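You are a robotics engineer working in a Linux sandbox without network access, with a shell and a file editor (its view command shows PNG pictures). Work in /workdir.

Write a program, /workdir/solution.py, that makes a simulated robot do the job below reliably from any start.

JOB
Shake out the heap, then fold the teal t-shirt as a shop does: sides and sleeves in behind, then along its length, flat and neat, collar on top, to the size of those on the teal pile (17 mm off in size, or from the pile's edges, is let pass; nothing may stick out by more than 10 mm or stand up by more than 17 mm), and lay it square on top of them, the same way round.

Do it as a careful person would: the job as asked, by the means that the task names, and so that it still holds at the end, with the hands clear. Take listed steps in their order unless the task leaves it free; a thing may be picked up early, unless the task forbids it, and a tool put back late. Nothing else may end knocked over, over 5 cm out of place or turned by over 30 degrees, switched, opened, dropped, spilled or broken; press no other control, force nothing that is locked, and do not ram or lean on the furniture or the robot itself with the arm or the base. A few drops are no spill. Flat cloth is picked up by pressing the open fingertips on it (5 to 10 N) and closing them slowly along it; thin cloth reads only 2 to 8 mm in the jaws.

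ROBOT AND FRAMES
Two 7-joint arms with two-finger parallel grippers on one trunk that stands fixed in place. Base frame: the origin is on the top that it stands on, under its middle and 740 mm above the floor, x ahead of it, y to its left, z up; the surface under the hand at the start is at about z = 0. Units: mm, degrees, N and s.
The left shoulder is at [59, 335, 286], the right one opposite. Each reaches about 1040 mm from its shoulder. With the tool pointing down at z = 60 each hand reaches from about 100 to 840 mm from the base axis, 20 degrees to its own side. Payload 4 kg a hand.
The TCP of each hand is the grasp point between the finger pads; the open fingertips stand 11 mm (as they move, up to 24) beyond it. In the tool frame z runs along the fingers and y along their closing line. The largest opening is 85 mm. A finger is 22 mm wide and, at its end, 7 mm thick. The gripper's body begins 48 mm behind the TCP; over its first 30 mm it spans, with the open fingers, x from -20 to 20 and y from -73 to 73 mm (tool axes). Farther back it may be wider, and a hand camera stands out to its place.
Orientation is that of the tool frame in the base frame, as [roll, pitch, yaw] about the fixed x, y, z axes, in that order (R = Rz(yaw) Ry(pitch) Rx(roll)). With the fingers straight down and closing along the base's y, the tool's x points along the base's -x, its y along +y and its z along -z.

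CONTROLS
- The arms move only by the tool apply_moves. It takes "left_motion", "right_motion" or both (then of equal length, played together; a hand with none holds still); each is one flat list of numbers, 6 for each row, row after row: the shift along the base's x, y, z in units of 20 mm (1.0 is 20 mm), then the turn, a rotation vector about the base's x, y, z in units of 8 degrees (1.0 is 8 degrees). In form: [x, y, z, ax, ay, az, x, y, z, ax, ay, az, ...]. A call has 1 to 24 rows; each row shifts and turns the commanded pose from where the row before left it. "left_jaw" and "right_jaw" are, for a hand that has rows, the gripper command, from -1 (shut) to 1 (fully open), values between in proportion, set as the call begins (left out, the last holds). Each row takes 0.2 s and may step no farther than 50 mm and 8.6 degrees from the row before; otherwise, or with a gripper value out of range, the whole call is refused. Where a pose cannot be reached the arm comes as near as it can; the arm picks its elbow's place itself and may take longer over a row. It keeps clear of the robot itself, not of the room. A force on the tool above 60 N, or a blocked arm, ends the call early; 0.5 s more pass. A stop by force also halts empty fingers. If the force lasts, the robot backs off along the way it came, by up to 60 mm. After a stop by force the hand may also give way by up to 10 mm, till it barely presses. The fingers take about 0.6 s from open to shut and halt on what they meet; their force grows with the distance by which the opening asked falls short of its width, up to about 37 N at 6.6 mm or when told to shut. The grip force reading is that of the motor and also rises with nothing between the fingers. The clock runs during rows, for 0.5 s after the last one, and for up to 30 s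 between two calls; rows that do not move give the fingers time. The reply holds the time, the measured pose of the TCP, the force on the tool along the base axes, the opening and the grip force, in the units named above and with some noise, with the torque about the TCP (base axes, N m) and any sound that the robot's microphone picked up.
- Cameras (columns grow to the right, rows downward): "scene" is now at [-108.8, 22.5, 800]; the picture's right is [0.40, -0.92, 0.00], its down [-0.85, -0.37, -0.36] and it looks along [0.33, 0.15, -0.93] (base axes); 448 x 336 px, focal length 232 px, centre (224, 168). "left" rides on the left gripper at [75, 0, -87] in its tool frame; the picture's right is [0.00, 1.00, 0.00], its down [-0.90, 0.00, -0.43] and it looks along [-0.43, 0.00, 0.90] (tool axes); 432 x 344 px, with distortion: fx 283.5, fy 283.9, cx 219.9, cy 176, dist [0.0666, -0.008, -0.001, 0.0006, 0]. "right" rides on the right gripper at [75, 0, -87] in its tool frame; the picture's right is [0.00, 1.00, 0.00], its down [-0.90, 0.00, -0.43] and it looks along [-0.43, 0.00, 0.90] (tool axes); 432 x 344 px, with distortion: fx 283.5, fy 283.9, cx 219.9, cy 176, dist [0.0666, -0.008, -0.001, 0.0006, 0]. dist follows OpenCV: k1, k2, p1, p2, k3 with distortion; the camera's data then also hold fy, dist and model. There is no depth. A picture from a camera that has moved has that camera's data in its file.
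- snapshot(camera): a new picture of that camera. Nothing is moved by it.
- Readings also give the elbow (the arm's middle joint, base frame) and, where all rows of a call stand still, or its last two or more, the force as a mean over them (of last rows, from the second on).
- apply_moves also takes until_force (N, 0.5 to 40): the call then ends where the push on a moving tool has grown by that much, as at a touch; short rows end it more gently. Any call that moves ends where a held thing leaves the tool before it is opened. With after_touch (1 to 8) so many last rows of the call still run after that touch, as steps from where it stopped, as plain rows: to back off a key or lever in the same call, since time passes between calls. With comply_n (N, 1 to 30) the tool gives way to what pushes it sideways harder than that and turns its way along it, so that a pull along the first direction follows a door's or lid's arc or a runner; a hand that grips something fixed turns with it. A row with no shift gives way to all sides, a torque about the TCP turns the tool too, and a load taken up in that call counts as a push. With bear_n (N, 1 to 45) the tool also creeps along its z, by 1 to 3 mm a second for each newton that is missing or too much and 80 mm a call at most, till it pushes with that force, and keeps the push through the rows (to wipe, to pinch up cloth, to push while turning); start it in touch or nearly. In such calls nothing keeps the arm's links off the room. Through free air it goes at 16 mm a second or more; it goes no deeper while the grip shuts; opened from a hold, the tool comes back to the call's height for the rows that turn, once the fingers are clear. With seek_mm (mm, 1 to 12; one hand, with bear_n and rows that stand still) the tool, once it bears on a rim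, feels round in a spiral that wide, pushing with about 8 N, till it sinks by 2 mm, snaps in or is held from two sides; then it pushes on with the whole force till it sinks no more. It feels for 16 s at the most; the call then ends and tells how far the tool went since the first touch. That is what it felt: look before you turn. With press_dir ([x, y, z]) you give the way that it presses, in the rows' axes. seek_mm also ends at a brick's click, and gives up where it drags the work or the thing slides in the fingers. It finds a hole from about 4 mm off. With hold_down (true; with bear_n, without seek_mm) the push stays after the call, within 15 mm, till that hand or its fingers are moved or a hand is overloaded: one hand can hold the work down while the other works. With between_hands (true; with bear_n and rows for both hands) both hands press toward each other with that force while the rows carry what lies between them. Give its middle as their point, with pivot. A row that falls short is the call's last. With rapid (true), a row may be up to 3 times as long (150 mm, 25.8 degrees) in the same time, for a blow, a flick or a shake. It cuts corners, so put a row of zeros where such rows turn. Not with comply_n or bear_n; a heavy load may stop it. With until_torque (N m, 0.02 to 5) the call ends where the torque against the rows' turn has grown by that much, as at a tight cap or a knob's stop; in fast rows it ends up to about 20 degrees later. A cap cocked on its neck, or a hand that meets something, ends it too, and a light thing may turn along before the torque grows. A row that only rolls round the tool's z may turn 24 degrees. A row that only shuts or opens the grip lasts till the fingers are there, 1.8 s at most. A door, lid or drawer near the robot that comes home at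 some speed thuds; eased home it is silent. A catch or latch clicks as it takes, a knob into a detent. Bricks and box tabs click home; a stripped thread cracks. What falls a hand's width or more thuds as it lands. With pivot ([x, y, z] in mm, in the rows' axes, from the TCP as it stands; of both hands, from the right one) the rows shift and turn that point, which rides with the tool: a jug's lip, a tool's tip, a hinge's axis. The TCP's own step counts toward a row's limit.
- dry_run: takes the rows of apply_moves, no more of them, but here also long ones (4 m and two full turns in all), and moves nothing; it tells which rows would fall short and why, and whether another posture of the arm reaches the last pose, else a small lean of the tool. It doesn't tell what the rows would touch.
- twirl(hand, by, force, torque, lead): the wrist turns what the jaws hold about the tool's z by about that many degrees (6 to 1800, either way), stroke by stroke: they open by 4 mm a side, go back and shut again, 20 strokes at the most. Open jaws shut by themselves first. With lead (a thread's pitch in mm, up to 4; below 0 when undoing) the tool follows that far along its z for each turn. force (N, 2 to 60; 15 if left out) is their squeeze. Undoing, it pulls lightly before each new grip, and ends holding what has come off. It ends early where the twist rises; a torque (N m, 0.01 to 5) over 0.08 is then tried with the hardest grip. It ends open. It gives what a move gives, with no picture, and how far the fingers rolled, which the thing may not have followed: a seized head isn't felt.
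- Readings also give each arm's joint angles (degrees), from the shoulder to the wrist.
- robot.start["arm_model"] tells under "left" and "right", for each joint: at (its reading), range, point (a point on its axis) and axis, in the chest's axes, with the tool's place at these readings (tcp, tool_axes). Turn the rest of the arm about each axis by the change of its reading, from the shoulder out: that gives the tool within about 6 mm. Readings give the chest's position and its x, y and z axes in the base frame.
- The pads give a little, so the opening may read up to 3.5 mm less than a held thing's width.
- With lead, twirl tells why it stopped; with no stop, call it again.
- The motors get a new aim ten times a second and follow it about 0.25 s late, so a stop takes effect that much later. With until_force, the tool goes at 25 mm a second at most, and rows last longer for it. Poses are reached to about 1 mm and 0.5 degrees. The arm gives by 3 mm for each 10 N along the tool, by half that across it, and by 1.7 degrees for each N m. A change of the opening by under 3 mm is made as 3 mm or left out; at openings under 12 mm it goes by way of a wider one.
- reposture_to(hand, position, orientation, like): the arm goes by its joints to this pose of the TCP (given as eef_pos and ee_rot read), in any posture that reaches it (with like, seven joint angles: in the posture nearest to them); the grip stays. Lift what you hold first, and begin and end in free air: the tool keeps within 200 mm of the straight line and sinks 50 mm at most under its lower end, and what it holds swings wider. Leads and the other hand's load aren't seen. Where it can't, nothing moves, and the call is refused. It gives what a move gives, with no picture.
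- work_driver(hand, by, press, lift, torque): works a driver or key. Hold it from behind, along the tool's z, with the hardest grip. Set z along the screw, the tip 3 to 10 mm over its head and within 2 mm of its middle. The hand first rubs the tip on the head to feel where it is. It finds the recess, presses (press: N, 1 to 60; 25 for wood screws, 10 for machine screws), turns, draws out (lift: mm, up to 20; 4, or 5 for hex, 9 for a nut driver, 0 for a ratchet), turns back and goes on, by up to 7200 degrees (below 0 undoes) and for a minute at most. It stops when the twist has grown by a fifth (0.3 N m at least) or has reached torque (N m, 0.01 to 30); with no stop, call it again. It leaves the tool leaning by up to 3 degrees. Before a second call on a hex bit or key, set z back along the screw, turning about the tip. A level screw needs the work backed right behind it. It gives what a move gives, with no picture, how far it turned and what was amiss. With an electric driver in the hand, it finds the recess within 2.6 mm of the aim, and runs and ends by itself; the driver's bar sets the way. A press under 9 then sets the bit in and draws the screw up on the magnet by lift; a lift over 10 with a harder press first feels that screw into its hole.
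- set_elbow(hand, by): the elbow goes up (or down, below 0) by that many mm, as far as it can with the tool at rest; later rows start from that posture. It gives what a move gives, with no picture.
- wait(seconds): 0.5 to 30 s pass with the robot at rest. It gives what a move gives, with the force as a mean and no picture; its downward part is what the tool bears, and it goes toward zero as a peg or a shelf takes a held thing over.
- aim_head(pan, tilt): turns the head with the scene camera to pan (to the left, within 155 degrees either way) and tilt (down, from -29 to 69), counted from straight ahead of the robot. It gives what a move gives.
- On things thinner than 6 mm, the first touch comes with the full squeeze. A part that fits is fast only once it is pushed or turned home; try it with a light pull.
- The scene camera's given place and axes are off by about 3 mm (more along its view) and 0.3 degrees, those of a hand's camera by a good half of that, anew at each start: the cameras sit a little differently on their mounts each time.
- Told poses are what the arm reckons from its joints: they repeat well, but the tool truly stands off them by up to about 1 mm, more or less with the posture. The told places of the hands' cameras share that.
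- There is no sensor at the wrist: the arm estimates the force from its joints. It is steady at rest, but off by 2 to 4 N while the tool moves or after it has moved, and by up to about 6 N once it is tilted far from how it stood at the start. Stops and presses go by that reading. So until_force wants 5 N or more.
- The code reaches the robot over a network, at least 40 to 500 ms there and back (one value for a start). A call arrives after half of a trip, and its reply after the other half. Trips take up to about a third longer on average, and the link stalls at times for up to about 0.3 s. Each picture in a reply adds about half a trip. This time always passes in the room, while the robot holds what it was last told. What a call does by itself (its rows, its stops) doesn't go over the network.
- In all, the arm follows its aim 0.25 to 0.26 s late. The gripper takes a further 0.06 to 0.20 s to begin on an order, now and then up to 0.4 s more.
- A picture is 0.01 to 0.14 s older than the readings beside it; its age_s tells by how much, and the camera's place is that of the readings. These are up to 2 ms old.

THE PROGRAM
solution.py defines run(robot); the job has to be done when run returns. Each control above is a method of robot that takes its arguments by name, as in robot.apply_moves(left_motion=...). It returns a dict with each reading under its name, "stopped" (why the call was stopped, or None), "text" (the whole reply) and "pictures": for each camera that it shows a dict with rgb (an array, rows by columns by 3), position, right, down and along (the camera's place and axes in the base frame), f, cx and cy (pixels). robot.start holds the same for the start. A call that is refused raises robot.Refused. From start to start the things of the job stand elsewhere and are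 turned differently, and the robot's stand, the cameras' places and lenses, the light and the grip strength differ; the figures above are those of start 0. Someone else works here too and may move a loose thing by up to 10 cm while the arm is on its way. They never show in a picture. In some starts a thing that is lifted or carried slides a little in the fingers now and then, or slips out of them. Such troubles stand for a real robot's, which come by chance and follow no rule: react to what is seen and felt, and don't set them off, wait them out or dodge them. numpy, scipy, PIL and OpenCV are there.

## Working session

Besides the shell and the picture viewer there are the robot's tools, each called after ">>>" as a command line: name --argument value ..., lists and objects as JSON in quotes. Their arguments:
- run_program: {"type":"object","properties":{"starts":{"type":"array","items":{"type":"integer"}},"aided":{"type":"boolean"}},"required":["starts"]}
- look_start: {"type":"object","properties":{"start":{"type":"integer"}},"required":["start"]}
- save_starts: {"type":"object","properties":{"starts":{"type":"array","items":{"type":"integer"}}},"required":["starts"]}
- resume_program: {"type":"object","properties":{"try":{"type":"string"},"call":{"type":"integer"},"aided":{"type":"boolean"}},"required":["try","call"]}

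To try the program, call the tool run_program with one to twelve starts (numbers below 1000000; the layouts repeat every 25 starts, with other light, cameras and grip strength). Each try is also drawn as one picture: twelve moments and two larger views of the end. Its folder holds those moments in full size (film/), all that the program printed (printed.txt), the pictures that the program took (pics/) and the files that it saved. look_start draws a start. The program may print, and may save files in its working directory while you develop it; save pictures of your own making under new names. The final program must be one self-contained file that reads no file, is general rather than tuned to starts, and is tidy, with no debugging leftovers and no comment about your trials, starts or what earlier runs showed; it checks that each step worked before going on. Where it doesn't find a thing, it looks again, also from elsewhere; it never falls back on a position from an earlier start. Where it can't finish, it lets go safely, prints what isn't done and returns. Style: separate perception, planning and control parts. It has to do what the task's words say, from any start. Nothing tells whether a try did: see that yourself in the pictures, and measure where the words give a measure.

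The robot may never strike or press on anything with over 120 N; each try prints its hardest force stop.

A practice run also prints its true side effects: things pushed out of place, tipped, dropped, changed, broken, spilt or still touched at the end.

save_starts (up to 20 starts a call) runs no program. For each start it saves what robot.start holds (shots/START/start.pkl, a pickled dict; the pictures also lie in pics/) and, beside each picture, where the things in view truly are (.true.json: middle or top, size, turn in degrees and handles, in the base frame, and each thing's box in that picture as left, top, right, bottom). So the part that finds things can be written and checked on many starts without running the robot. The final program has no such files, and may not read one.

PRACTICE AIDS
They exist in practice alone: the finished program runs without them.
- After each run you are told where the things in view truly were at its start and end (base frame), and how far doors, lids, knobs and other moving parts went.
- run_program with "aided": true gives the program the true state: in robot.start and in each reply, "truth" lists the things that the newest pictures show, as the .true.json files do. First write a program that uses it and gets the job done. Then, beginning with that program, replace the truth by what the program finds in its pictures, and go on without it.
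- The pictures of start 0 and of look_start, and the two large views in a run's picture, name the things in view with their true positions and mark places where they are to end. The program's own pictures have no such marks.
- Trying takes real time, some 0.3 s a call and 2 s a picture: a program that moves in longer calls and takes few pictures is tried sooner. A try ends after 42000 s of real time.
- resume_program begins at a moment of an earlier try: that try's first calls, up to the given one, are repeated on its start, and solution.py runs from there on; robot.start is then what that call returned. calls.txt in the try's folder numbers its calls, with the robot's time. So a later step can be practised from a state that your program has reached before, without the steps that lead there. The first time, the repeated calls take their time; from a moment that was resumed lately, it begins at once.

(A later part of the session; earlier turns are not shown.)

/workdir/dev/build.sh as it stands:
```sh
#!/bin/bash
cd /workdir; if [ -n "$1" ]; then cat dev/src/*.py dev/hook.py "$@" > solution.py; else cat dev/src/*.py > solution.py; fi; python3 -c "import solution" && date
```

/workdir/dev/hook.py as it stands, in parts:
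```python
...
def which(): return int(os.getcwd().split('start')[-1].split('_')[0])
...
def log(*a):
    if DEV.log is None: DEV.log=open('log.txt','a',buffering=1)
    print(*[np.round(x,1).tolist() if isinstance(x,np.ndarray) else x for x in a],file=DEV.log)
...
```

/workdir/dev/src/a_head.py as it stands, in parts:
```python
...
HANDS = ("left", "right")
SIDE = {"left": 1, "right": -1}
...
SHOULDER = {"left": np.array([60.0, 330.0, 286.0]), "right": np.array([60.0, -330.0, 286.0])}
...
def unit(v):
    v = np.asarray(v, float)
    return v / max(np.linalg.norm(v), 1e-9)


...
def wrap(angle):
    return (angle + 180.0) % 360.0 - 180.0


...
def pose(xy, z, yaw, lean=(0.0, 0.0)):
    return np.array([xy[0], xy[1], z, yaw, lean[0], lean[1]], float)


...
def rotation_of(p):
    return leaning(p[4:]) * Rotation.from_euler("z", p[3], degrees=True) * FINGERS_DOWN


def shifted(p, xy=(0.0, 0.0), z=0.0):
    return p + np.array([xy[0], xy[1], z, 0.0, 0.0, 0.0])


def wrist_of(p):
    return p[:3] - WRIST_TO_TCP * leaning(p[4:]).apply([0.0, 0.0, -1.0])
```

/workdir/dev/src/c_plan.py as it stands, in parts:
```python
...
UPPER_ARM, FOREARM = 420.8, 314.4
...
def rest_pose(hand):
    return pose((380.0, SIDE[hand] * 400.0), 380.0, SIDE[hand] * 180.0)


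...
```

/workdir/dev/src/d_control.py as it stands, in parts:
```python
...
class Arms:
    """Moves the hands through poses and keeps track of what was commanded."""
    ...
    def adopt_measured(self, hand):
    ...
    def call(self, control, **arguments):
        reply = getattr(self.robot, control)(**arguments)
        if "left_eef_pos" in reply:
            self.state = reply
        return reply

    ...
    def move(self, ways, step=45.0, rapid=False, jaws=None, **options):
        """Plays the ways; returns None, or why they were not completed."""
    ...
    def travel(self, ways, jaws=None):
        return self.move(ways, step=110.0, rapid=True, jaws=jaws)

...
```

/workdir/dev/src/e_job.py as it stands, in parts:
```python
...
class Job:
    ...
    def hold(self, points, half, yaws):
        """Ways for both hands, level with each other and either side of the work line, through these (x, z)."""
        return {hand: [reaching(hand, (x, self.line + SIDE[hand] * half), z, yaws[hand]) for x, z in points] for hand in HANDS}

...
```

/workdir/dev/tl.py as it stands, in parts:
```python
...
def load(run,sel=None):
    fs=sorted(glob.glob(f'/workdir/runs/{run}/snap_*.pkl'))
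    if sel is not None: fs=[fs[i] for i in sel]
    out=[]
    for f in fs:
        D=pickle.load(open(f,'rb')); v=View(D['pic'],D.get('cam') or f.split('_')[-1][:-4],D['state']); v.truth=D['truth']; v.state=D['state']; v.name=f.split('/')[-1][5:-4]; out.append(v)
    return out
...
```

View /workdir/runs/008_start12/film.png

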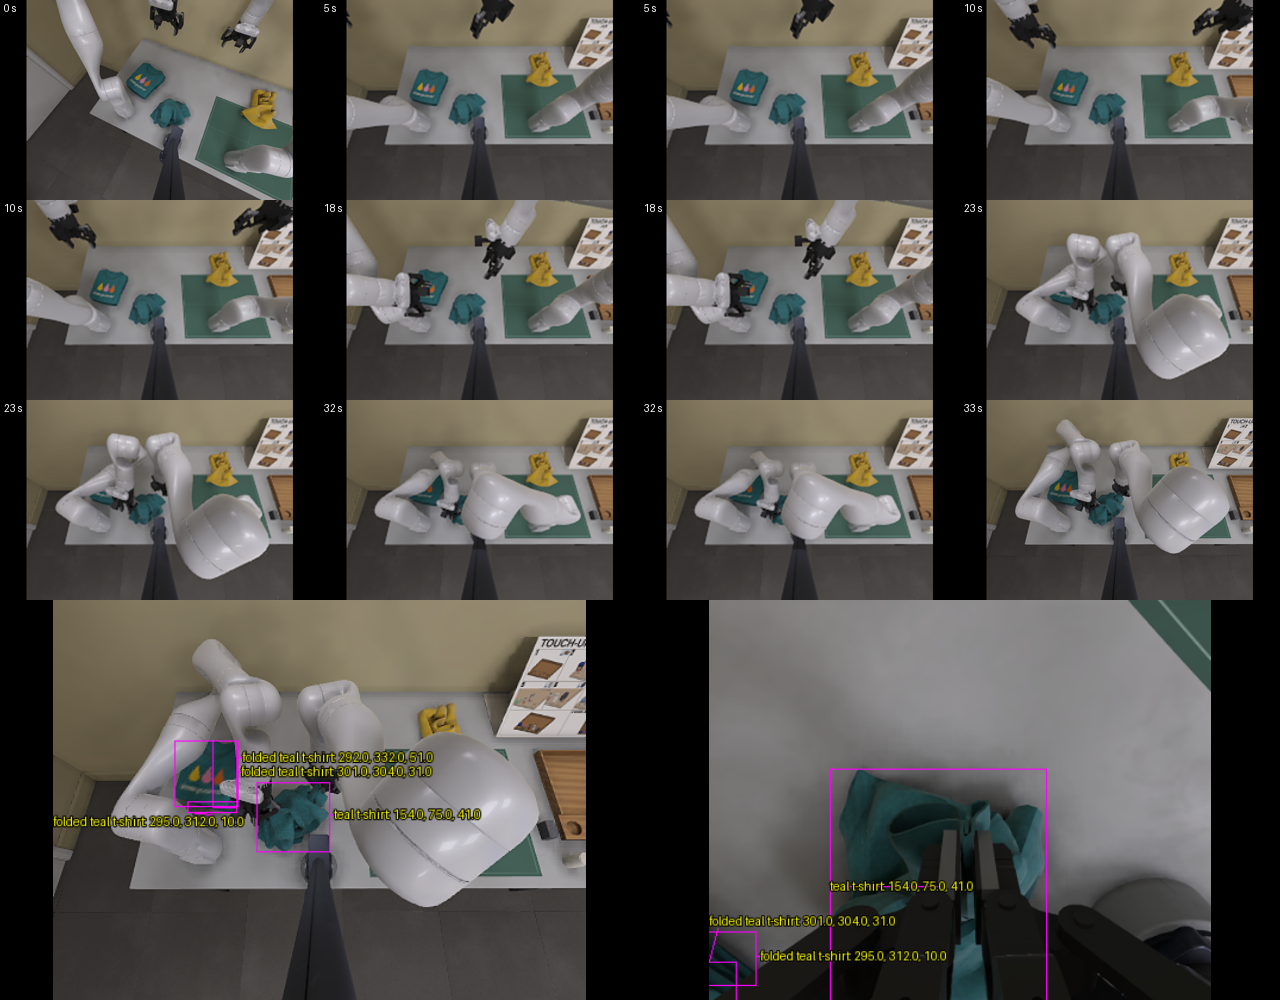

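```bash
cd /workdir; cat > /tmp/ik.py <<'E'
def joints_for(hand, p, swivel=0.0, back=False):
    """Joint angles for a pose, with the elbow swung outward from its highest place by `swivel`."""
    mirror = np.diag([1.0, SIDE[hand], 1.0])
    span = mirror @ (wrist_of(p) - SHOULDER[hand])
    far, out = np.linalg.norm(span), unit(span)
    up = unit([0.0, 0.0, 1.0] - out * out[2])
    along = (UPPER_ARM ** 2 - FOREARM ** 2 + far ** 2) / (2 * far)
    aside = up * np.cos(np.radians(swivel)) + np.cross(up, out) * np.sin(np.radians(swivel))
    elbow = along * out + np.sqrt(max(UPPER_ARM ** 2 - along ** 2, 100.0)) * aside
    upper, fore = unit(elbow), unit(span - elbow)
    hinge = unit(np.cross(upper, fore))
    frame = np.c_[np.cross(hinge, upper), hinge, upper]
    bend = np.degrees(np.arccos(upper @ fore))
    turn, raised, twist = Rotation.from_matrix(frame).as_euler("ZYZ", degrees=True)
    if back:
        turn, raised, twist = wrap(turn + 180.0), -raised, wrap(twist + 180.0)
    tool = mirror @ rotation_of(p).as_matrix() @ mirror
    rest = Rotation.from_matrix(frame @ Rotation.from_euler("y", bend, degrees=True).as_matrix()).inv() * Rotation.from_matrix(tool)
    wrist = rest.as_euler("ZYZ", degrees=True)
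    return np.array([-turn, raised, twist, bend, wrist[0], wrist[1], wrap(wrist[2] + 180.0)])
def swivel_of(hand,st):
    tcp=np.array(st[hand+'_eef_pos']); R=Rotation.from_euler('xyz',st[hand+'_ee_rot'],degrees=True)
    w=tcp+R.apply([0,0,-310]); e=unit(w-SHOULDER[hand]); up=unit(np.array([0,0,1.])-e*e[2]); lf=np.cross(up,e)
    el=np.array(st[hand+'_elbow'])-SHOULDER[hand]
    return SIDE[hand]*np.degrees(np.arctan2(el@lf,el@up))
E
cat > /tmp/t.py <<'E'
exec(open('/workdir/dev/tl.py').read()); exec(open('/tmp/ik.py').read())
class R: pass
for s in range(15):
    r=R(); r.start=st=pickle.load(open(f'/workdir/shots/{s}/start.pkl','rb')); a=Arms(r)
    for h in HANDS:
        sw=swivel_of(h,st); q=np.array(st[h+'_joint angles'])
        print(s,h[0],a.aim[h][:4].round(),round(sw),q.round(),joints_for(h,a.aim[h],sw,q[1]<0).round() if s<3 else '')
E
python3 /tmp/t.py
```

```text
0 l [407. 214. 305.   0.] 11 [-14.  12. -40.  96.   8.  74. 153.] [-19.  11. -45.  97.   9.  75. 152.]
0 r [ 447. -109.  300.    0.] 16 [  8.  23. -33.  83.  12.  78. 139.] [  5.  22. -36.  84.  13.  78. 138.]
1 l [429. 505. 271. 360.] -12 [   2.   17.   37.   96.  -11.   70. -143.] [  -0.   18.   33.   95.  -10.   70. -144.]
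1 r [376.  17. 353.   0.] 0 [ 50.  22.   4.  71.  -1.  87. 134.] [ 48.  22.   0.  71.  -0.  87. 132.]
2 l [503. 374. 350. 360.] -26 [  31.   24.   58.   78.  -20.   89. -155.] [  28.   25.   54.   76.  -20.   89. -156.]
2 r [371. -59. 328.   0.] 5 [ 34.  15.  -9.  86.   2.  80. 137.] [ 31.  15. -14.  86.   4.  80. 135.]
3 l [409. 425. 274. 360.] -27 [  43.   20.   78.  104.  -21.   73. -139.] 
3 r [376.  18. 331.  -0.] 2 [ 48.  22.   0.  74.  -0.  84. 132.] 
4 l [414. 628. 332. 360.] -10 [ -24.   22.   25.   76.   -9.   84. -132.] 
4 r [376.  27. 338.  -0.] 2 [ 48.  23.   0.  72.  -0.  85. 132.] 
5 l [476. 356. 336. 360.] -29 [  42.   23.   69.   86.  -21.   86. -154.] 
5 r [ 436. -144.  280.    0.] 16 [  0.  21. -36.  91.  13.  73. 142.] 
6 l [476. 573. 280. 360.] -16 [ -10.   27.   33.   80.  -14.   77. -137.] 
6 r [375.  30. 317.   0.] 1 [ 50.  23.   1.  75.  -1.  82. 132.] 
7 l [456.  59. 369.  -0.] 8 [ 27.  24. -13.  65.   5.  91. 142.] 
7 r [ 437. -458.  360. -360.] -18 [  24.   16.   58.   85.  -13.   87. -146.] 
8 l [447. 469. 290. 360.] -21 [  21.   21.   57.   93.  -18.   76. -141.] 
8 r [373.  53. 296.  -0.] 0 [ 52.  26.   3.  74.  -1.  79. 130.] 
9 l [421. 465. 296. 360.] -13 [  18.   14.   49.   97.  -11.   74. -147.] 
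9 r [375.  34. 301.   0.] 2 [ 49.  24.  -0.  77.   0.  79. 131.] 
10 l [412. 205. 363.  -0.] 26 [-31.  19. -70.  86.  18.  88. 141.] 
10 r [ 432. -157.  292.   -0.] 18 [ -7.  20. -44.  91.  14.  75. 141.] 
11 l [413. 201. 351.  -0.] 11 [-11.  12. -39.  88.   8.  83. 152.] 
11 r [452. -86. 328.   0.] 9 [ 21.  22. -17.  76.   6.  82. 143.] 
12 l [397. 232. 360.   0.] 41 [-43.  27. -91.  90.  27.  91. 133.] 
12 r [536. -87. 263.   0.] 20 [ 12.  36. -29.  69.  17.  79. 141.] 
13 l [414. 471. 363. 360.] -21 [  31.   16.   70.   88.  -15.   87. -141.] 
13 r [376.   3. 369.  -0.] 1 [ 48.  20.   2.  70.  -1.  90. 134.] 
14 l [407. 493. 344. 360.] -13 [  16.   12.   52.   90.  -10.   83. -143.] 
14 r [453.  78. 313.   0.] 3 [ 46.  37.  -1.  53.   0.  90. 134.] 
```

```bash
cd /workdir; cat /tmp/ik.py > dev/e7.py; cat >> dev/e7.py <<'E'
import traceback
def run(robot):
    try: main(robot)
    except Exception: log(traceback.format_exc()); print('failed',traceback.format_exc()[-150:])
def show(a,tag,hands=HANDS):
    log('Q',tag,*[f"{h[0]} sw={swivel_of(h,a.state):.0f} q={np.round(a.state[h+'_joint angles']).astype(int).tolist()}" for h in hands],f"t={a.state['time']:.1f}")
def settle(a,h,p,sw,back=False):
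    try:
        a.call('reposture_to',hand=h,position=[float(v) for v in p[:3]],orientation=[float(v) for v in rotation_of(p).as_euler('xyz',degrees=True)],like=[float(v) for v in joints_for(h,p,sw,back)])
        a.adopt_measured(h)
    except a.robot.Refused as e: log('Q refused',str(e)[:300])
def main(robot):
    st=which(); job=Job(robot); a=job.arms
    a.travel({h:rest_pose(h) for h in HANDS}); show(a,'rest')
    if st in (0,1):
        for yaw in ((180,270) if st==0 else (90,180)):
            for sw in (-25,0,30):
                P={h:pose((474,SIDE[h]*(180 if st==0 or yaw==90 else 420)),170,SIDE[h]*yaw) for h in HANDS}
                for h in HANDS: settle(a,h,P[h],sw)
                show(a,f'yaw {yaw} sw {sw}')
                for i in range(2):
                    a.move({h:[shifted(P[h],z=3*(j%2)) for j in range(12)] for h in HANDS}); show(a,'   drift')
    else:
        job.line={2:-175,3:-70,4:0,5:120}[st]
        for yaw in (180,270):
          for sw in (0,30):
            yaws={h:SIDE[h]*yaw for h in HANDS}
            P=job.hold([(480,170)],140,yaws)
            for h in HANDS: settle(a,h,P[h][0],sw)
            show(a,f'line {job.line} yaw {yaw} sw {sw}')
            for pts in ([(400,350),(330,540)],[(200,520),(130,470)],[(250,330)],[(400,200),(520,170)]):
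                r=a.move(job.hold(pts,140,yaws)); show(a,f'   {pts[-1]} {r}')
    print('done')
E
dev/build.sh dev/e7.py
```

```text
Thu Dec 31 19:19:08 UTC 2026
```

>>> run_program --starts '[0,1,2,3,4,5]'

```text
start 0: the program ran to its end; ended at 81 s after 25 calls; force stops 0; side effects: none; picture: runs/009_start0/film.png
truly, at the start (base frame, mm): teal t-shirt middle [160.0, 76.0, 32.0], its own corners (two of the hem, then the upper outer ends) [[89.0, 40.0, 1.0], [152.0, 76.0, 1.0], [245.0, 5.0, 1.0], [79.0, 124.0, 1.0]], the middle of its top edge [246.0, 88.0, 5.0], 21% lying open; folded teal t-shirt middle [261.0, 286.0, 52.0], turned -73.0 degrees; folded teal t-shirt middle [273.0, 288.0, 31.0], turned -72.0 degrees; folded teal t-shirt middle [265.0, 293.0, 10.0], turned -75.0 degrees; yellow duster middle [440.0, -420.0, 20.0], its own corners [[502.0, -412.0, 1.0], [578.0, -475.0, 17.0], [341.0, -525.0, 2.0], [389.0, -329.0, 1.0]], 27% lying open
truly, at the end (base frame, mm): teal t-shirt middle [160.0, 76.0, 32.0], its own corners (two of the hem, then the upper outer ends) [[89.0, 40.0, 1.0], [152.0, 76.0, 1.0], [245.0, 5.0, 1.0], [79.0, 124.0, 1.0]], the middle of its top edge [246.0, 88.0, 5.0], 21% lying open; folded teal t-shirt middle [261.0, 286.0, 52.0], turned -73.0 degrees; folded teal t-shirt middle [273.0, 288.0, 31.0], turned -72.0 degrees; yellow duster middle [440.0, -420.0, 20.0], its own corners [[502.0, -412.0, 1.0], [578.0, -475.0, 17.0], [341.0, -525.0, 2.0], [389.0, -329.0, 1.0]], 27% lying open; folded teal t-shirt middle [265.0, 293.0, 10.0], turned -75.0 degrees
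done

start 1: the program ran to its end; ended at 88 s after 25 calls; force stops 0; side effects: none; picture: runs/009_start1/film.png
truly, at the start (base frame, mm): teal t-shirt middle [221.0, 181.0, 32.0], its own corners (two of the hem, then the upper outer ends) [[142.0, 186.0, 1.0], [215.0, 185.0, 1.0], [258.0, 77.0, 1.0], [176.0, 264.0, 1.0]], the middle of its top edge [302.0, 148.0, 5.0], 21% lying open; folded teal t-shirt middle [231.0, 576.0, 52.0], turned -97.0 degrees; folded teal t-shirt middle [240.0, 569.0, 31.0], turned -95.0 degrees; folded teal t-shirt middle [235.0, 573.0, 10.0], turned -98.0 degrees; yellow duster middle [440.0, -220.0, 20.0], its own corners [[502.0, -212.0, 1.0], [578.0, -275.0, 17.0], [341.0, -324.0, 2.0], [389.0, -129.0, 1.0]], 27% lying open
truly, at the end (base frame, mm): teal t-shirt middle [221.0, 181.0, 32.0], its own corners (two of the hem, then the upper outer ends) [[142.0, 186.0, 1.0], [215.0, 185.0, 1.0], [258.0, 77.0, 1.0], [176.0, 264.0, 1.0]], the middle of its top edge [302.0, 148.0, 5.0], 21% lying open; leaflet middle [538.0, -620.0, 133.0], turned -90.0 degrees; yellow duster middle [440.0, -220.0, 20.0], its own corners [[502.0, -212.0, 1.0], [578.0, -275.0, 17.0], [341.0, -324.0, 2.0], [389.0, -129.0, 1.0]], 27% lying open; folded teal t-shirt middle [231.0, 576.0, 52.0], turned -97.0 degrees; folded teal t-shirt middle [240.0, 569.0, 31.0], turned -95.0 degrees; folded teal t-shirt middle [235.0, 573.0, 10.0], turned -98.0 degrees; wooden caddy middle [228.0, -675.0, 35.0], turned -90.0 degrees
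done

start 2: the program ran to its end; ended at 77 s after 25 calls; force stops 0; side effects: none; picture: runs/009_start2/film.png
truly, at the start (base frame, mm): teal t-shirt middle [233.0, 33.0, 32.0], its own corners (two of the hem, then the upper outer ends) [[155.0, 20.0, 1.0], [226.0, 36.0, 1.0], [293.0, -59.0, 1.0], [170.0, 104.0, 1.0]], the middle of its top edge [319.0, 20.0, 5.0], 21% lying open; folded teal t-shirt middle [278.0, 344.0, 52.0], turned -95.0 degrees; folded teal t-shirt middle [289.0, 338.0, 31.0], turned -94.0 degrees; folded teal t-shirt middle [283.0, 342.0, 10.0], turned -97.0 degrees
truly, at the end (base frame, mm): teal t-shirt middle [233.0, 33.0, 32.0], its own corners (two of the hem, then the upper outer ends) [[155.0, 20.0, 1.0], [226.0, 36.0, 1.0], [293.0, -59.0, 1.0], [170.0, 104.0, 1.0]], the middle of its top edge [319.0, 20.0, 5.0], 21% lying open; yellow duster middle [440.0, -420.0, 20.0], its own corners [[502.0, -412.0, 1.0], [578.0, -475.0, 17.0], [341.0, -525.0, 2.0], [389.0, -329.0, 1.0]], 27% lying open
done

start 3: the program ran to its end; ended at 79 s after 25 calls; force stops 0; side effects: none; picture: runs/009_start3/film.png
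truly, at the start (base frame, mm): teal t-shirt middle [235.0, 314.0, 32.0], its own corners (two of the hem, then the upper outer ends) [[156.0, 309.0, 1.0], [228.0, 318.0, 1.0], [285.0, 216.0, 1.0], [179.0, 391.0, 1.0]], the middle of its top edge [319.0, 292.0, 5.0], 20% lying open; folded teal t-shirt middle [267.0, 587.0, 52.0], turned -86.0 degrees; folded teal t-shirt middle [280.0, 590.0, 31.0], turned -84.0 degrees; folded teal t-shirt middle [273.0, 593.0, 10.0], turned -87.0 degrees; yellow duster middle [440.0, -170.0, 20.0], its own corners [[502.0, -162.0, 1.0], [578.0, -225.0, 17.0], [341.0, -275.0, 2.0], [389.0, -79.0, 1.0]], 27% lying open
truly, at the end (base frame, mm): teal t-shirt middle [235.0, 314.0, 32.0], its own corners (two of the hem, then the upper outer ends) [[156.0, 309.0, 1.0], [228.0, 318.0, 1.0], [285.0, 216.0, 1.0], [179.0, 391.0, 1.0]], the middle of its top edge [319.0, 292.0, 5.0], 20% lying open; yellow duster middle [440.0, -170.0, 20.0], its own corners [[502.0, -162.0, 1.0], [578.0, -225.0, 17.0], [341.0, -275.0, 2.0], [389.0, -79.0, 1.0]], 27% lying open; leaflet middle [537.0, -570.0, 133.0], turned -90.0 degrees
done

start 4: the program ran to its end; ended at 71 s after 25 calls; force stops 0; side effects: none; picture: runs/009_start4/film.png
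truly, at the start (base frame, mm): teal t-shirt middle [151.0, 168.0, 32.0], its own corners (two of the hem, then the upper outer ends) [[74.0, 147.0, 1.0], [144.0, 170.0, 1.0], [219.0, 81.0, 1.0], [82.0, 232.0, 1.0]], the middle of its top edge [238.0, 162.0, 5.0], 21% lying open; folded teal t-shirt middle [293.0, 353.0, 52.0], turned -99.0 degrees; folded teal t-shirt middle [303.0, 344.0, 31.0], turned -98.0 degrees; folded teal t-shirt middle [297.0, 349.0, 10.0], turned -101.0 degrees
truly, at the end (base frame, mm): teal t-shirt middle [151.0, 168.0, 32.0], its own corners (two of the hem, then the upper outer ends) [[74.0, 147.0, 1.0], [144.0, 170.0, 1.0], [219.0, 81.0, 1.0], [82.0, 232.0, 1.0]], the middle of its top edge [238.0, 162.0, 5.0], 21% lying open; yellow duster middle [440.0, -320.0, 20.0], its own corners [[502.0, -312.0, 1.0], [578.0, -375.0, 17.0], [341.0, -425.0, 2.0], [389.0, -229.0, 1.0]], 27% lying open; folded teal t-shirt middle [293.0, 353.0, 52.0], turned -99.0 degrees; folded teal t-shirt middle [303.0, 344.0, 31.0], turned -98.0 degrees; folded teal t-shirt middle [297.0, 349.0, 10.0], turned -101.0 degrees
done

start 5: the program ran to its end; ended at 82 s after 25 calls; force stops 0; side effects: none; picture: runs/009_start5/film.png
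truly, at the start (base frame, mm): teal t-shirt middle [219.0, 62.0, 32.0], its own corners (two of the hem, then the upper outer ends) [[140.0, 71.0, 1.0], [213.0, 66.0, 1.0], [250.0, -44.0, 1.0], [178.0, 147.0, 1.0]], the middle of its top edge [297.0, 24.0, 5.0], 21% lying open; folded teal t-shirt middle [255.0, 320.0, 52.0], turned -85.0 degrees; folded teal t-shirt middle [268.0, 323.0, 31.0], turned -84.0 degrees; yellow duster middle [440.0, -420.0, 20.0], its own corners [[502.0, -412.0, 1.0], [578.0, -475.0, 17.0], [341.0, -525.0, 2.0], [389.0, -329.0, 1.0]], 27% lying open; folded teal t-shirt middle [261.0, 326.0, 10.0], turned -87.0 degrees
truly, at the end (base frame, mm): teal t-shirt middle [219.0, 62.0, 32.0], its own corners (two of the hem, then the upper outer ends) [[140.0, 71.0, 1.0], [213.0, 66.0, 1.0], [250.0, -44.0, 1.0], [178.0, 147.0, 1.0]], the middle of its top edge [297.0, 24.0, 5.0], 21% lying open; folded teal t-shirt middle [255.0, 320.0, 52.0], turned -85.0 degrees; folded teal t-shirt middle [268.0, 323.0, 31.0], turned -84.0 degrees; folded teal t-shirt middle [261.0, 326.0, 10.0], turned -87.0 degrees; yellow duster middle [440.0, -420.0, 20.0], its own corners [[502.0, -412.0, 1.0], [578.0, -475.0, 17.0], [341.0, -525.0, 2.0], [389.0, -329.0, 1.0]], 27% lying open
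done
```

```bash
cd /workdir; for s in 0 1 2 3 4 5; do grep -h "^Q\|Error" runs/009_start$s/log.txt | cut -c3-200; grep -h -o "  ! .*" runs/009_start$s/log.txt | cut -c1-200 | sort | uniq -c | sort -rn | head -4; done
```

```text
rest l sw=1 q=[-12, 2, 0, 91, 0, 87, 12] r sw=1 q=[-12, 2, 1, 91, 0, 87, 12] t=3.3
yaw 180 sw -25 l sw=-22 q=[49, 30, 44, 101, -24, 58, 4] r sw=-22 q=[49, 30, 44, 101, -24, 59, 4] t=10.4
   drift l sw=-22 q=[49, 30, 44, 101, -24, 59, 3] r sw=-21 q=[49, 30, 44, 101, -24, 59, 3] t=13.5
   drift l sw=-21 q=[49, 30, 44, 101, -24, 59, 3] r sw=-21 q=[49, 30, 43, 100, -24, 59, 3] t=16.6
yaw 180 sw 0 l sw=1 q=[20, 26, 0, 99, 0, 54, -20] r sw=1 q=[20, 26, 0, 100, 0, 54, -20] t=22.2
   drift l sw=1 q=[19, 26, 0, 100, 0, 54, -19] r sw=1 q=[20, 26, 0, 99, 0, 55, -19] t=25.3
   drift l sw=1 q=[19, 26, 0, 100, 0, 54, -19] r sw=1 q=[20, 26, 0, 99, 0, 55, -19] t=28.4
yaw 180 sw 30 l sw=29 q=[-12, 35, -49, 98, 30, 60, -48] r sw=29 q=[-12, 35, -49, 98, 30, 61, -48] t=34.5
   drift l sw=29 q=[-12, 35, -49, 98, 30, 61, -47] r sw=29 q=[-12, 35, -49, 99, 30, 60, -47] t=37.6
   drift l sw=29 q=[-12, 35, -49, 98, 30, 61, -47] r sw=29 q=[-12, 35, -49, 99, 30, 60, -47] t=40.6
yaw 270 sw -25 l sw=-23 q=[50, 31, 45, 101, -25, 59, -86] r sw=-23 q=[50, 31, 45, 101, -25, 59, -86] t=50.7
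   drift l sw=-22 q=[50, 31, 45, 101, -25, 59, -86] r sw=-22 q=[50, 31, 45, 101, -25, 59, -86] t=53.8
   drift l sw=-22 q=[50, 31, 45, 101, -25, 59, -86] r sw=-22 q=[50, 31, 45, 101, -25, 59, -86] t=56.9
yaw 270 sw 0 l sw=1 q=[21, 26, 1, 100, -1, 54, -109] r sw=1 q=[21, 26, 1, 100, -1, 54, -109] t=62.5
   drift l sw=1 q=[21, 26, 2, 99, -1, 55, -109] r sw=1 q=[21, 26, 2, 100, -1, 54, -109] t=65.6
   drift l sw=0 q=[21, 26, 2, 99, -1, 55, -109] r sw=0 q=[21, 26, 2, 100, -1, 54, -109] t=68.7
yaw 270 sw 30 l sw=28 q=[-11, 35, -48, 98, 29, 60, -136] r sw=28 q=[-11, 35, -48, 98, 29, 60, -136] t=74.8
   drift l sw=28 q=[-11, 34, -47, 98, 29, 60, -136] r sw=28 q=[-11, 34, -48, 98, 29, 60, -136] t=77.8
   drift l sw=28 q=[-11, 34, -47, 98, 28, 60, -136] r sw=28 q=[-11, 34, -47, 98, 28, 60, -136] t=80.9
rest l sw=29 q=[-80, 18, -89, 90, 18, 90, -9] r sw=-0 q=[26, 1, 40, 92, -1, 87, 14] t=3.5
yaw 90 sw -25 l sw=-21 q=[48, 30, 42, 100, -23, 58, 92] r sw=-21 q=[48, 30, 42, 101, -23, 58, 92] t=15.1
   drift l sw=-21 q=[48, 30, 42, 101, -24, 59, 93] r sw=-20 q=[48, 30, 42, 100, -23, 59, 92] t=18.3
   drift l sw=-21 q=[48, 30, 42, 101, -23, 59, 92] r sw=-20 q=[48, 30, 42, 100, -23, 58, 92] t=21.4
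yaw 90 sw 0 l sw=2 q=[19, 26, -1, 99, 1, 55, 70] r sw=2 q=[19, 26, -1, 99, 0, 54, 70] t=27.3
   drift l sw=2 q=[19, 26, -1, 100, 1, 54, 70] r sw=1 q=[19, 26, -1, 100, 1, 54, 70] t=30.5
   drift l sw=2 q=[19, 26, -1, 100, 1, 54, 70] r sw=2 q=[19, 26, -1, 100, 1, 54, 70] t=33.6
yaw 90 sw 30 l sw=30 q=[-12, 36, -50, 98, 31, 61, 41] r sw=30 q=[-13, 36, -50, 98, 31, 61, 42] t=39.9
   drift l sw=30 q=[-13, 36, -51, 98, 31, 61, 42] r sw=30 q=[-12, 36, -50, 98, 31, 61, 42] t=43.0
   drift l sw=30 q=[-13, 36, -51, 98, 31, 61, 42] r sw=30 q=[-12, 36, -50, 98, 31, 61, 42] t=46.2
yaw 180 sw -25 l sw=-22 q=[19, 29, 46, 104, -25, 57, 36] r sw=-22 q=[19, 29, 46, 104, -25, 57, 37] t=56.6
   drift l sw=-22 q=[19, 29, 46, 104, -24, 58, 37] r sw=-22 q=[20, 28, 46, 104, -24, 57, 36] t=59.8
   drift l sw=-21 q=[19, 29, 46, 104, -24, 58, 36] r sw=-21 q=[19, 29, 46, 104, -24, 57, 36] t=62.9
yaw 180 sw 0 l sw=1 q=[-12, 24, 0, 103, 0, 53, 12] r sw=1 q=[-12, 24, 0, 102, 0, 53, 12] t=68.9
   drift l sw=1 q=[-13, 24, 0, 103, 0, 53, 13] r sw=1 q=[-12, 24, 0, 103, 0, 53, 12] t=72.0
   drift l sw=1 q=[-13, 24, 0, 103, 0, 53, 13] r sw=1 q=[-12, 24, 0, 103, 0, 53, 12] t=75.2
yaw 180 sw 30 l sw=30 q=[-47, 34, -52, 102, 31, 59, -17] r sw=33 q=[-49, 36, -56, 102, 34, 61, -20] t=81.9
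   drift l sw=29 q=[-46, 34, -52, 102, 31, 60, -17] r sw=33 q=[-49, 36, -56, 102, 33, 61, -19] t=85.1
   drift l sw=29 q=[-46, 34, -52, 102, 31, 60, -17] r sw=32 q=[-48, 36, -56, 102, 33, 61, -19] t=88.2
rest l sw=14 q=[-76, 10, -74, 90, 9, 88, 2] r sw=-0 q=[10, 2, 24, 92, -1, 87, 14] t=3.5
line -175 yaw 180 sw 0 l sw=1 q=[41, 40, 0, 74, 0, 66, -41] r sw=1 q=[2, 24, 1, 103, 0, 53, -1] t=12.0
   (330, 540) None l sw=3 q=[51, 16, -2, 45, 0, 108, -54] r sw=1 q=[3, -9, 0, 72, 1, 107, -4] t=14.9
   (130, 470) None l sw=5 q=[70, 10, -12, 66, 2, 104, -81] r sw=-7 q=[3, -31, -2, 96, -1, 115, -5] t=17.3
   (250, 330) None l sw=3 q=[57, 14, -7, 86, 2, 80, -64] r sw=0 q=[3, -17, -1, 116, 0, 81, -4] t=19.8
   (520, 170) None l sw=2 q=[38, 44, 0, 66, 0, 70, -38] r sw=1 q=[2, 28, 0, 96, 0, 56, -2] t=22.8
line -175 yaw 180 sw 30 l sw=33 q=[20, 47, -42, 73, 31, 72, -63] r sw=29 q=[-32, 34, -51, 102, 30, 59, -30] t=30.1
   (330, 540) None l sw=30 q=[28, 21, -50, 44, 20, 109, -65] r sw=-27 q=[-64, -14, -43, 71, -14, 109, 16] t=33.0
   (130, 470) None l sw=21 q=[40, 15, -55, 66, 12, 105, -91] r sw=-52 q=[-49, -34, -11, 96, -7, 118, 36] t=35.5
   (250, 330) None l sw=21 q=[27, 21, -51, 85, 16, 82, -78] r sw=-30 q=[-57, -24, -36, 115, -14, 84, 25] t=38.0
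   (520, 170) None l sw=33 q=[20, 50, -40, 66, 31, 74, -57] r sw=29 q=[-28, 37, -47, 95, 30, 61, -29] t=41.2
line -175 yaw 270 sw 0 l sw=1 q=[41, 40, 0, 74, 0, 66, -131] r sw=1 q=[3, 24, 1, 104, 0, 52, -91] t=50.4
   (330, 540) None l sw=3 q=[52, 16, 0, 45, -2, 107, -143] r sw=2 q=[4, -8, 0, 71, 1, 107, -94] t=53.8
   (130, 470) None l sw=5 q=[71, 10, -10, 66, 2, 104, -157] r sw=-6 q=[3, -31, -2, 96, -1, 115, -95] t=55.6
   (250, 330) None l sw=3 q=[60, 14, -4, 86, 1, 80, -153] r sw=-0 q=[2, -16, -2, 116, -1, 81, -93] t=58.0
   (520, 170) None l sw=1 q=[39, 44, 2, 66, -2, 70, -128] r sw=1 q=[2, 28, 0, 96, 0, 56, -92] t=60.5
line -175 yaw 270 sw 30 l sw=33 q=[20, 47, -42, 73, 32, 72, -153] r sw=28 q=[-32, 33, -50, 102, 30, 59, -120] t=66.3
   (330, 540) None l sw=30 q=[27, 21, -51, 44, 21, 109, -156] r sw=-24 q=[-62, -13, -42, 70, -13, 109, -75] t=69.7
   (130, 470) None l sw=20 q=[42, 14, -53, 66, 12, 105, -166] r sw=-50 q=[-47, -34, -11, 96, -7, 117, -55] t=71.8
   (250, 330) None l sw=20 q=[29, 20, -47, 85, 14, 81, -166] r sw=-28 q=[-55, -23, -35, 115, -13, 84, -67] t=74.2
   (520, 170) None l sw=29 q=[22, 49, -36, 66, 28, 73, -146] r sw=28 q=[-27, 36, -45, 95, 29, 61, -117] t=77.3
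rest l sw=1 q=[-4, 1, 9, 92, 0, 87, 13] r sw=-0 q=[22, 1, 35, 92, 0, 87, 14] t=3.7
line -70 yaw 180 sw 0 l sw=1 q=[32, 32, 0, 89, 0, 59, -32] r sw=1 q=[16, 26, 0, 100, 0, 54, -16] t=9.7
   (330, 540) None l sw=3 q=[38, 6, -4, 58, -2, 107, -43] r sw=1 q=[20, -5, -3, 68, -1, 108, -23] t=13.3
   (130, 470) None l sw=-3 q=[51, -5, -20, 81, -2, 103, -72] r sw=-28 q=[19, -26, -15, 93, -8, 109, -36] t=15.3
   (250, 330) None l sw=2 q=[42, 2, -12, 100, 0, 78, -54] r sw=-3 q=[17, -12, -11, 112, -2, 79, -28] t=18.0
   (520, 170) None l sw=2 q=[28, 36, -2, 81, 1, 62, -30] r sw=4 q=[11, 30, -5, 92, 3, 57, -17] t=21.2
line -70 yaw 180 sw 30 l sw=30 q=[6, 40, -44, 88, 30, 65, -56] r sw=29 q=[-16, 35, -50, 99, 30, 60, -44] t=28.0
   (330, 540) None l sw=17 q=[1, 10, -55, 56, 9, 107, -52] r sw=-15 q=[-44, -7, -53, 67, -9, 108, -12] t=31.1
   (130, 470) None l sw=-18 q=[-1, -10, -59, 80, -8, 105, -60] r sw=-73 q=[-31, -36, -23, 93, -18, 117, 3] t=33.0
   (250, 330) None l sw=8 q=[0, 6, -59, 99, 5, 78, -59] r sw=-32 q=[-44, -22, -49, 111, -17, 84, -1] t=34.9
   (520, 170) None l sw=31 q=[6, 44, -43, 80, 30, 68, -52] r sw=35 q=[-17, 41, -53, 91, 35, 66, -44] t=38.9
line -70 yaw 270 sw 0 l sw=1 q=[32, 32, 1, 89, -1, 59, -121] r sw=1 q=[16, 26, 0, 100, 0, 54, -106] t=48.3
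   (330, 540) None l sw=2 q=[41, 6, -1, 58, -2, 106, -133] r sw=1 q=[20, -4, -2, 68, -1, 108, -113] t=52.1
   (130, 470) None l sw=-2 q=[55, -5, -17, 81, -2, 104, -152] r sw=-27 q=[21, -26, -15, 93, -7, 109, -127] t=54.7
   (250, 330) None l sw=2 q=[45, 2, -8, 100, 0, 78, -144] r sw=-3 q=[19, -11, -10, 112, -2, 79, -118] t=57.3
   (520, 170) None l sw=2 q=[29, 36, 0, 81, 0, 62, -119] r sw=3 q=[12, 30, -3, 92, 1, 58, -106] t=60.5
line -70 yaw 270 sw 30 l sw=30 q=[5, 40, -45, 88, 30, 65, -146] r sw=28 q=[-15, 34, -48, 99, 29, 60, -132] t=67.4
   (330, 540) None l sw=18 q=[1, 11, -56, 56, 10, 107, -142] r sw=-13 q=[-42, -7, -52, 67, -8, 108, -104] t=71.1
   (130, 470) None l sw=-17 q=[1, -9, -59, 80, -8, 105, -141] r sw=-74 q=[-32, -36, -23, 93, -18, 118, -87] t=73.2
   (250, 330) None l sw=8 q=[0, 6, -59, 99, 6, 78, -150] r sw=-34 q=[-45, -23, -49, 111, -17, 84, -90] t=75.0
   (520, 170) None l sw=31 q=[6, 44, -43, 80, 31, 68, -143] r sw=35 q=[-16, 41, -53, 91, 35, 66, -134] t=78.4
rest l sw=1 q=[-18, 2, -6, 91, 0, 87, 12] r sw=-0 q=[20, 1, 33, 92, 0, 87, 13] t=3.4
line 0 yaw 180 sw 0 l sw=2 q=[24, 28, -1, 96, 0, 56, -25] r sw=1 q=[24, 28, 0, 96, 0, 56, -25] t=8.9
   (330, 540) None l sw=2 q=[31, 0, -6, 64, 2, 107, -36] r sw=2 q=[31, 0, -5, 63, 2, 107, -35] t=12.2
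   (130, 470) None l sw=-12 q=[38, -15, -20, 88, -5, 106, -58] r sw=-12 q=[38, -15, -19, 88, -5, 106, -58] t=14.6
   (250, 330) None l sw=-1 q=[32, -5, -11, 107, -1, 78, -44] r sw=-1 q=[33, -5, -10, 107, -1, 78, -43] t=16.9
   (520, 170) None l sw=3 q=[20, 33, -3, 88, 2, 59, -24] r sw=3 q=[20, 33, -3, 88, 1, 59, -23] t=19.8
line 0 yaw 180 sw 30 l sw=32 q=[-6, 38, -50, 94, 32, 63, -52] r sw=31 q=[-6, 38, -50, 94, 32, 63, -52] t=26.3
   (330, 540) None l sw=6 q=[-23, 3, -64, 62, 5, 107, -38] r sw=5 q=[-23, 3, -63, 63, 4, 107, -38] t=28.9
   (130, 470) None l sw=-53 q=[-20, -28, -40, 87, -19, 113, -25] r sw=-54 q=[-20, -28, -40, 87, -19, 113, -25] t=31.2
   (250, 330) None l sw=-18 q=[-34, -12, -63, 106, -11, 80, -27] r sw=-19 q=[-34, -12, -63, 106, -11, 80, -26] t=32.8
   (520, 170) None l sw=36 q=[-7, 43, -52, 87, 36, 68, -51] r sw=36 q=[-7, 43, -52, 87, 36, 67, -52] t=36.1
line 0 yaw 270 sw 0 l sw=1 q=[24, 28, 0, 96, 0, 56, -114] r sw=1 q=[25, 28, 1, 96, 0, 56, -114] t=43.9
   (330, 540) None l sw=2 q=[33, 0, -3, 64, 1, 107, -125] r sw=2 q=[33, 0, -3, 64, 1, 107, -126] t=47.2
   (130, 470) None l sw=-11 q=[40, -15, -18, 88, -4, 106, -144] r sw=-12 q=[38, -15, -19, 88, -5, 106, -144] t=49.5
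   (250, 330) None l sw=-1 q=[34, -5, -10, 107, -1, 78, -133] r sw=-0 q=[34, -5, -9, 107, -1, 78, -133] t=51.9
   (520, 170) None l sw=2 q=[21, 33, -1, 88, 1, 59, -113] r sw=2 q=[22, 33, -1, 88, 0, 59, -112] t=54.8
line 0 yaw 270 sw 30 l sw=28 q=[-4, 36, -45, 94, 29, 62, -140] r sw=28 q=[-4, 36, -46, 94, 28, 61, -140] t=61.0
   (330, 540) None l sw=4 q=[-16, 2, -55, 63, 4, 107, -127] r sw=5 q=[-15, 3, -55, 62, 5, 108, -128] t=64.4
   (130, 470) None l sw=-50 q=[-17, -26, -40, 87, -18, 112, -113] r sw=-49 q=[-16, -26, -41, 87, -18, 112, -113] t=66.7
   (250, 330) None l sw=-17 q=[-31, -11, -62, 106, -10, 79, -118] r sw=-16 q=[-31, -10, -62, 106, -9, 79, -119] t=68.4
   (520, 170) None l sw=34 q=[-6, 42, -50, 87, 34, 66, -140] r sw=34 q=[-6, 42, -49, 87, 34, 67, -140] t=71.4
rest l sw=1 q=[-7, 2, 6, 92, 0, 87, 13] r sw=1 q=[-16, 2, -4, 91, 0, 87, 13] t=3.8
line 120 yaw 180 sw 0 l sw=2 q=[9, 25, -1, 102, 0, 53, -10] r sw=2 q=[35, 36, -1, 82, 1, 62, -37] t=10.2
   (330, 540) None l sw=1 q=[9, -7, -1, 70, -5, 108, -11] r sw=4 q=[45, 11, -5, 51, 0, 108, -49] t=13.2
   (130, 470) None l sw=-26 q=[10, -29, -10, 94, -5, 113, -21] r sw=3 q=[61, 2, -17, 74, 1, 104, -78] t=15.2
   (250, 330) None l sw=-3 q=[8, -15, -8, 114, -2, 80, -16] r sw=3 q=[50, 8, -10, 94, 1, 78, -60] t=17.9
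   (520, 170) None l sw=3 q=[6, 29, -4, 95, 2, 56, -10] r sw=2 q=[34, 40, -1, 75, 0, 66, -34] t=21.1
line 120 yaw 180 sw 30 l sw=29 q=[-24, 34, -50, 101, 30, 60, -38] r sw=31 q=[13, 43, -43, 81, 30, 68, -60] t=28.1
   (330, 540) None l sw=-21 q=[-57, -11, -46, 69, -16, 110, 4] r sw=24 q=[16, 16, -52, 51, 16, 109, -60] t=31.2
   (130, 470) None l sw=-60 q=[-30, -34, -17, 94, -11, 117, 10] r sw=8 q=[26, 5, -57, 74, 5, 103, -82] t=33.9
   (250, 330) None l sw=-24 q=[-37, -20, -36, 114, -12, 83, 4] r sw=15 q=[15, 13, -53, 93, 11, 79, -70] t=36.5
   (520, 170) None l sw=26 q=[-18, 36, -42, 94, 26, 60, -32] r sw=31 q=[14, 46, -40, 74, 30, 70, -55] t=39.9
line 120 yaw 270 sw 0 l sw=1 q=[10, 24, 1, 102, 0, 53, -99] r sw=1 q=[37, 36, 0, 83, 0, 62, -126] t=50.5
   (330, 540) None l sw=2 q=[11, -7, 1, 70, -5, 108, -101] r sw=2 q=[47, 11, -1, 51, -1, 108, -139] t=54.2
   (130, 470) None l sw=-25 q=[10, -28, -10, 94, -5, 113, -112] r sw=2 q=[64, 2, -14, 75, 0, 103, -155] t=57.0
   (250, 330) None l sw=-3 q=[9, -15, -8, 114, -2, 80, -106] r sw=2 q=[53, 8, -6, 94, 1, 78, -149] t=59.7
   (520, 170) None l sw=3 q=[6, 29, -3, 95, 2, 56, -101] r sw=1 q=[34, 40, 1, 75, 0, 66, -124] t=63.0
line 120 yaw 270 sw 30 l sw=28 q=[-23, 34, -49, 101, 29, 59, -127] r sw=28 q=[14, 42, -40, 82, 28, 67, -148] t=70.0
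   (330, 540) None l sw=-19 q=[-55, -10, -46, 69, -16, 110, -87] r sw=23 q=[18, 15, -49, 50, 14, 108, -148] t=73.6
   (130, 470) None l sw=-60 q=[-31, -34, -18, 94, -11, 117, -79] r sw=7 q=[28, 5, -54, 74, 4, 103, -159] t=75.9
   (250, 330) None l sw=-25 q=[-39, -20, -37, 114, -12, 83, -85] r sw=13 q=[19, 12, -49, 93, 9, 79, -158] t=78.6
   (520, 170) None l sw=27 q=[-19, 36, -43, 94, 28, 61, -123] r sw=28 q=[15, 45, -37, 74, 27, 70, -143] t=81.9
```

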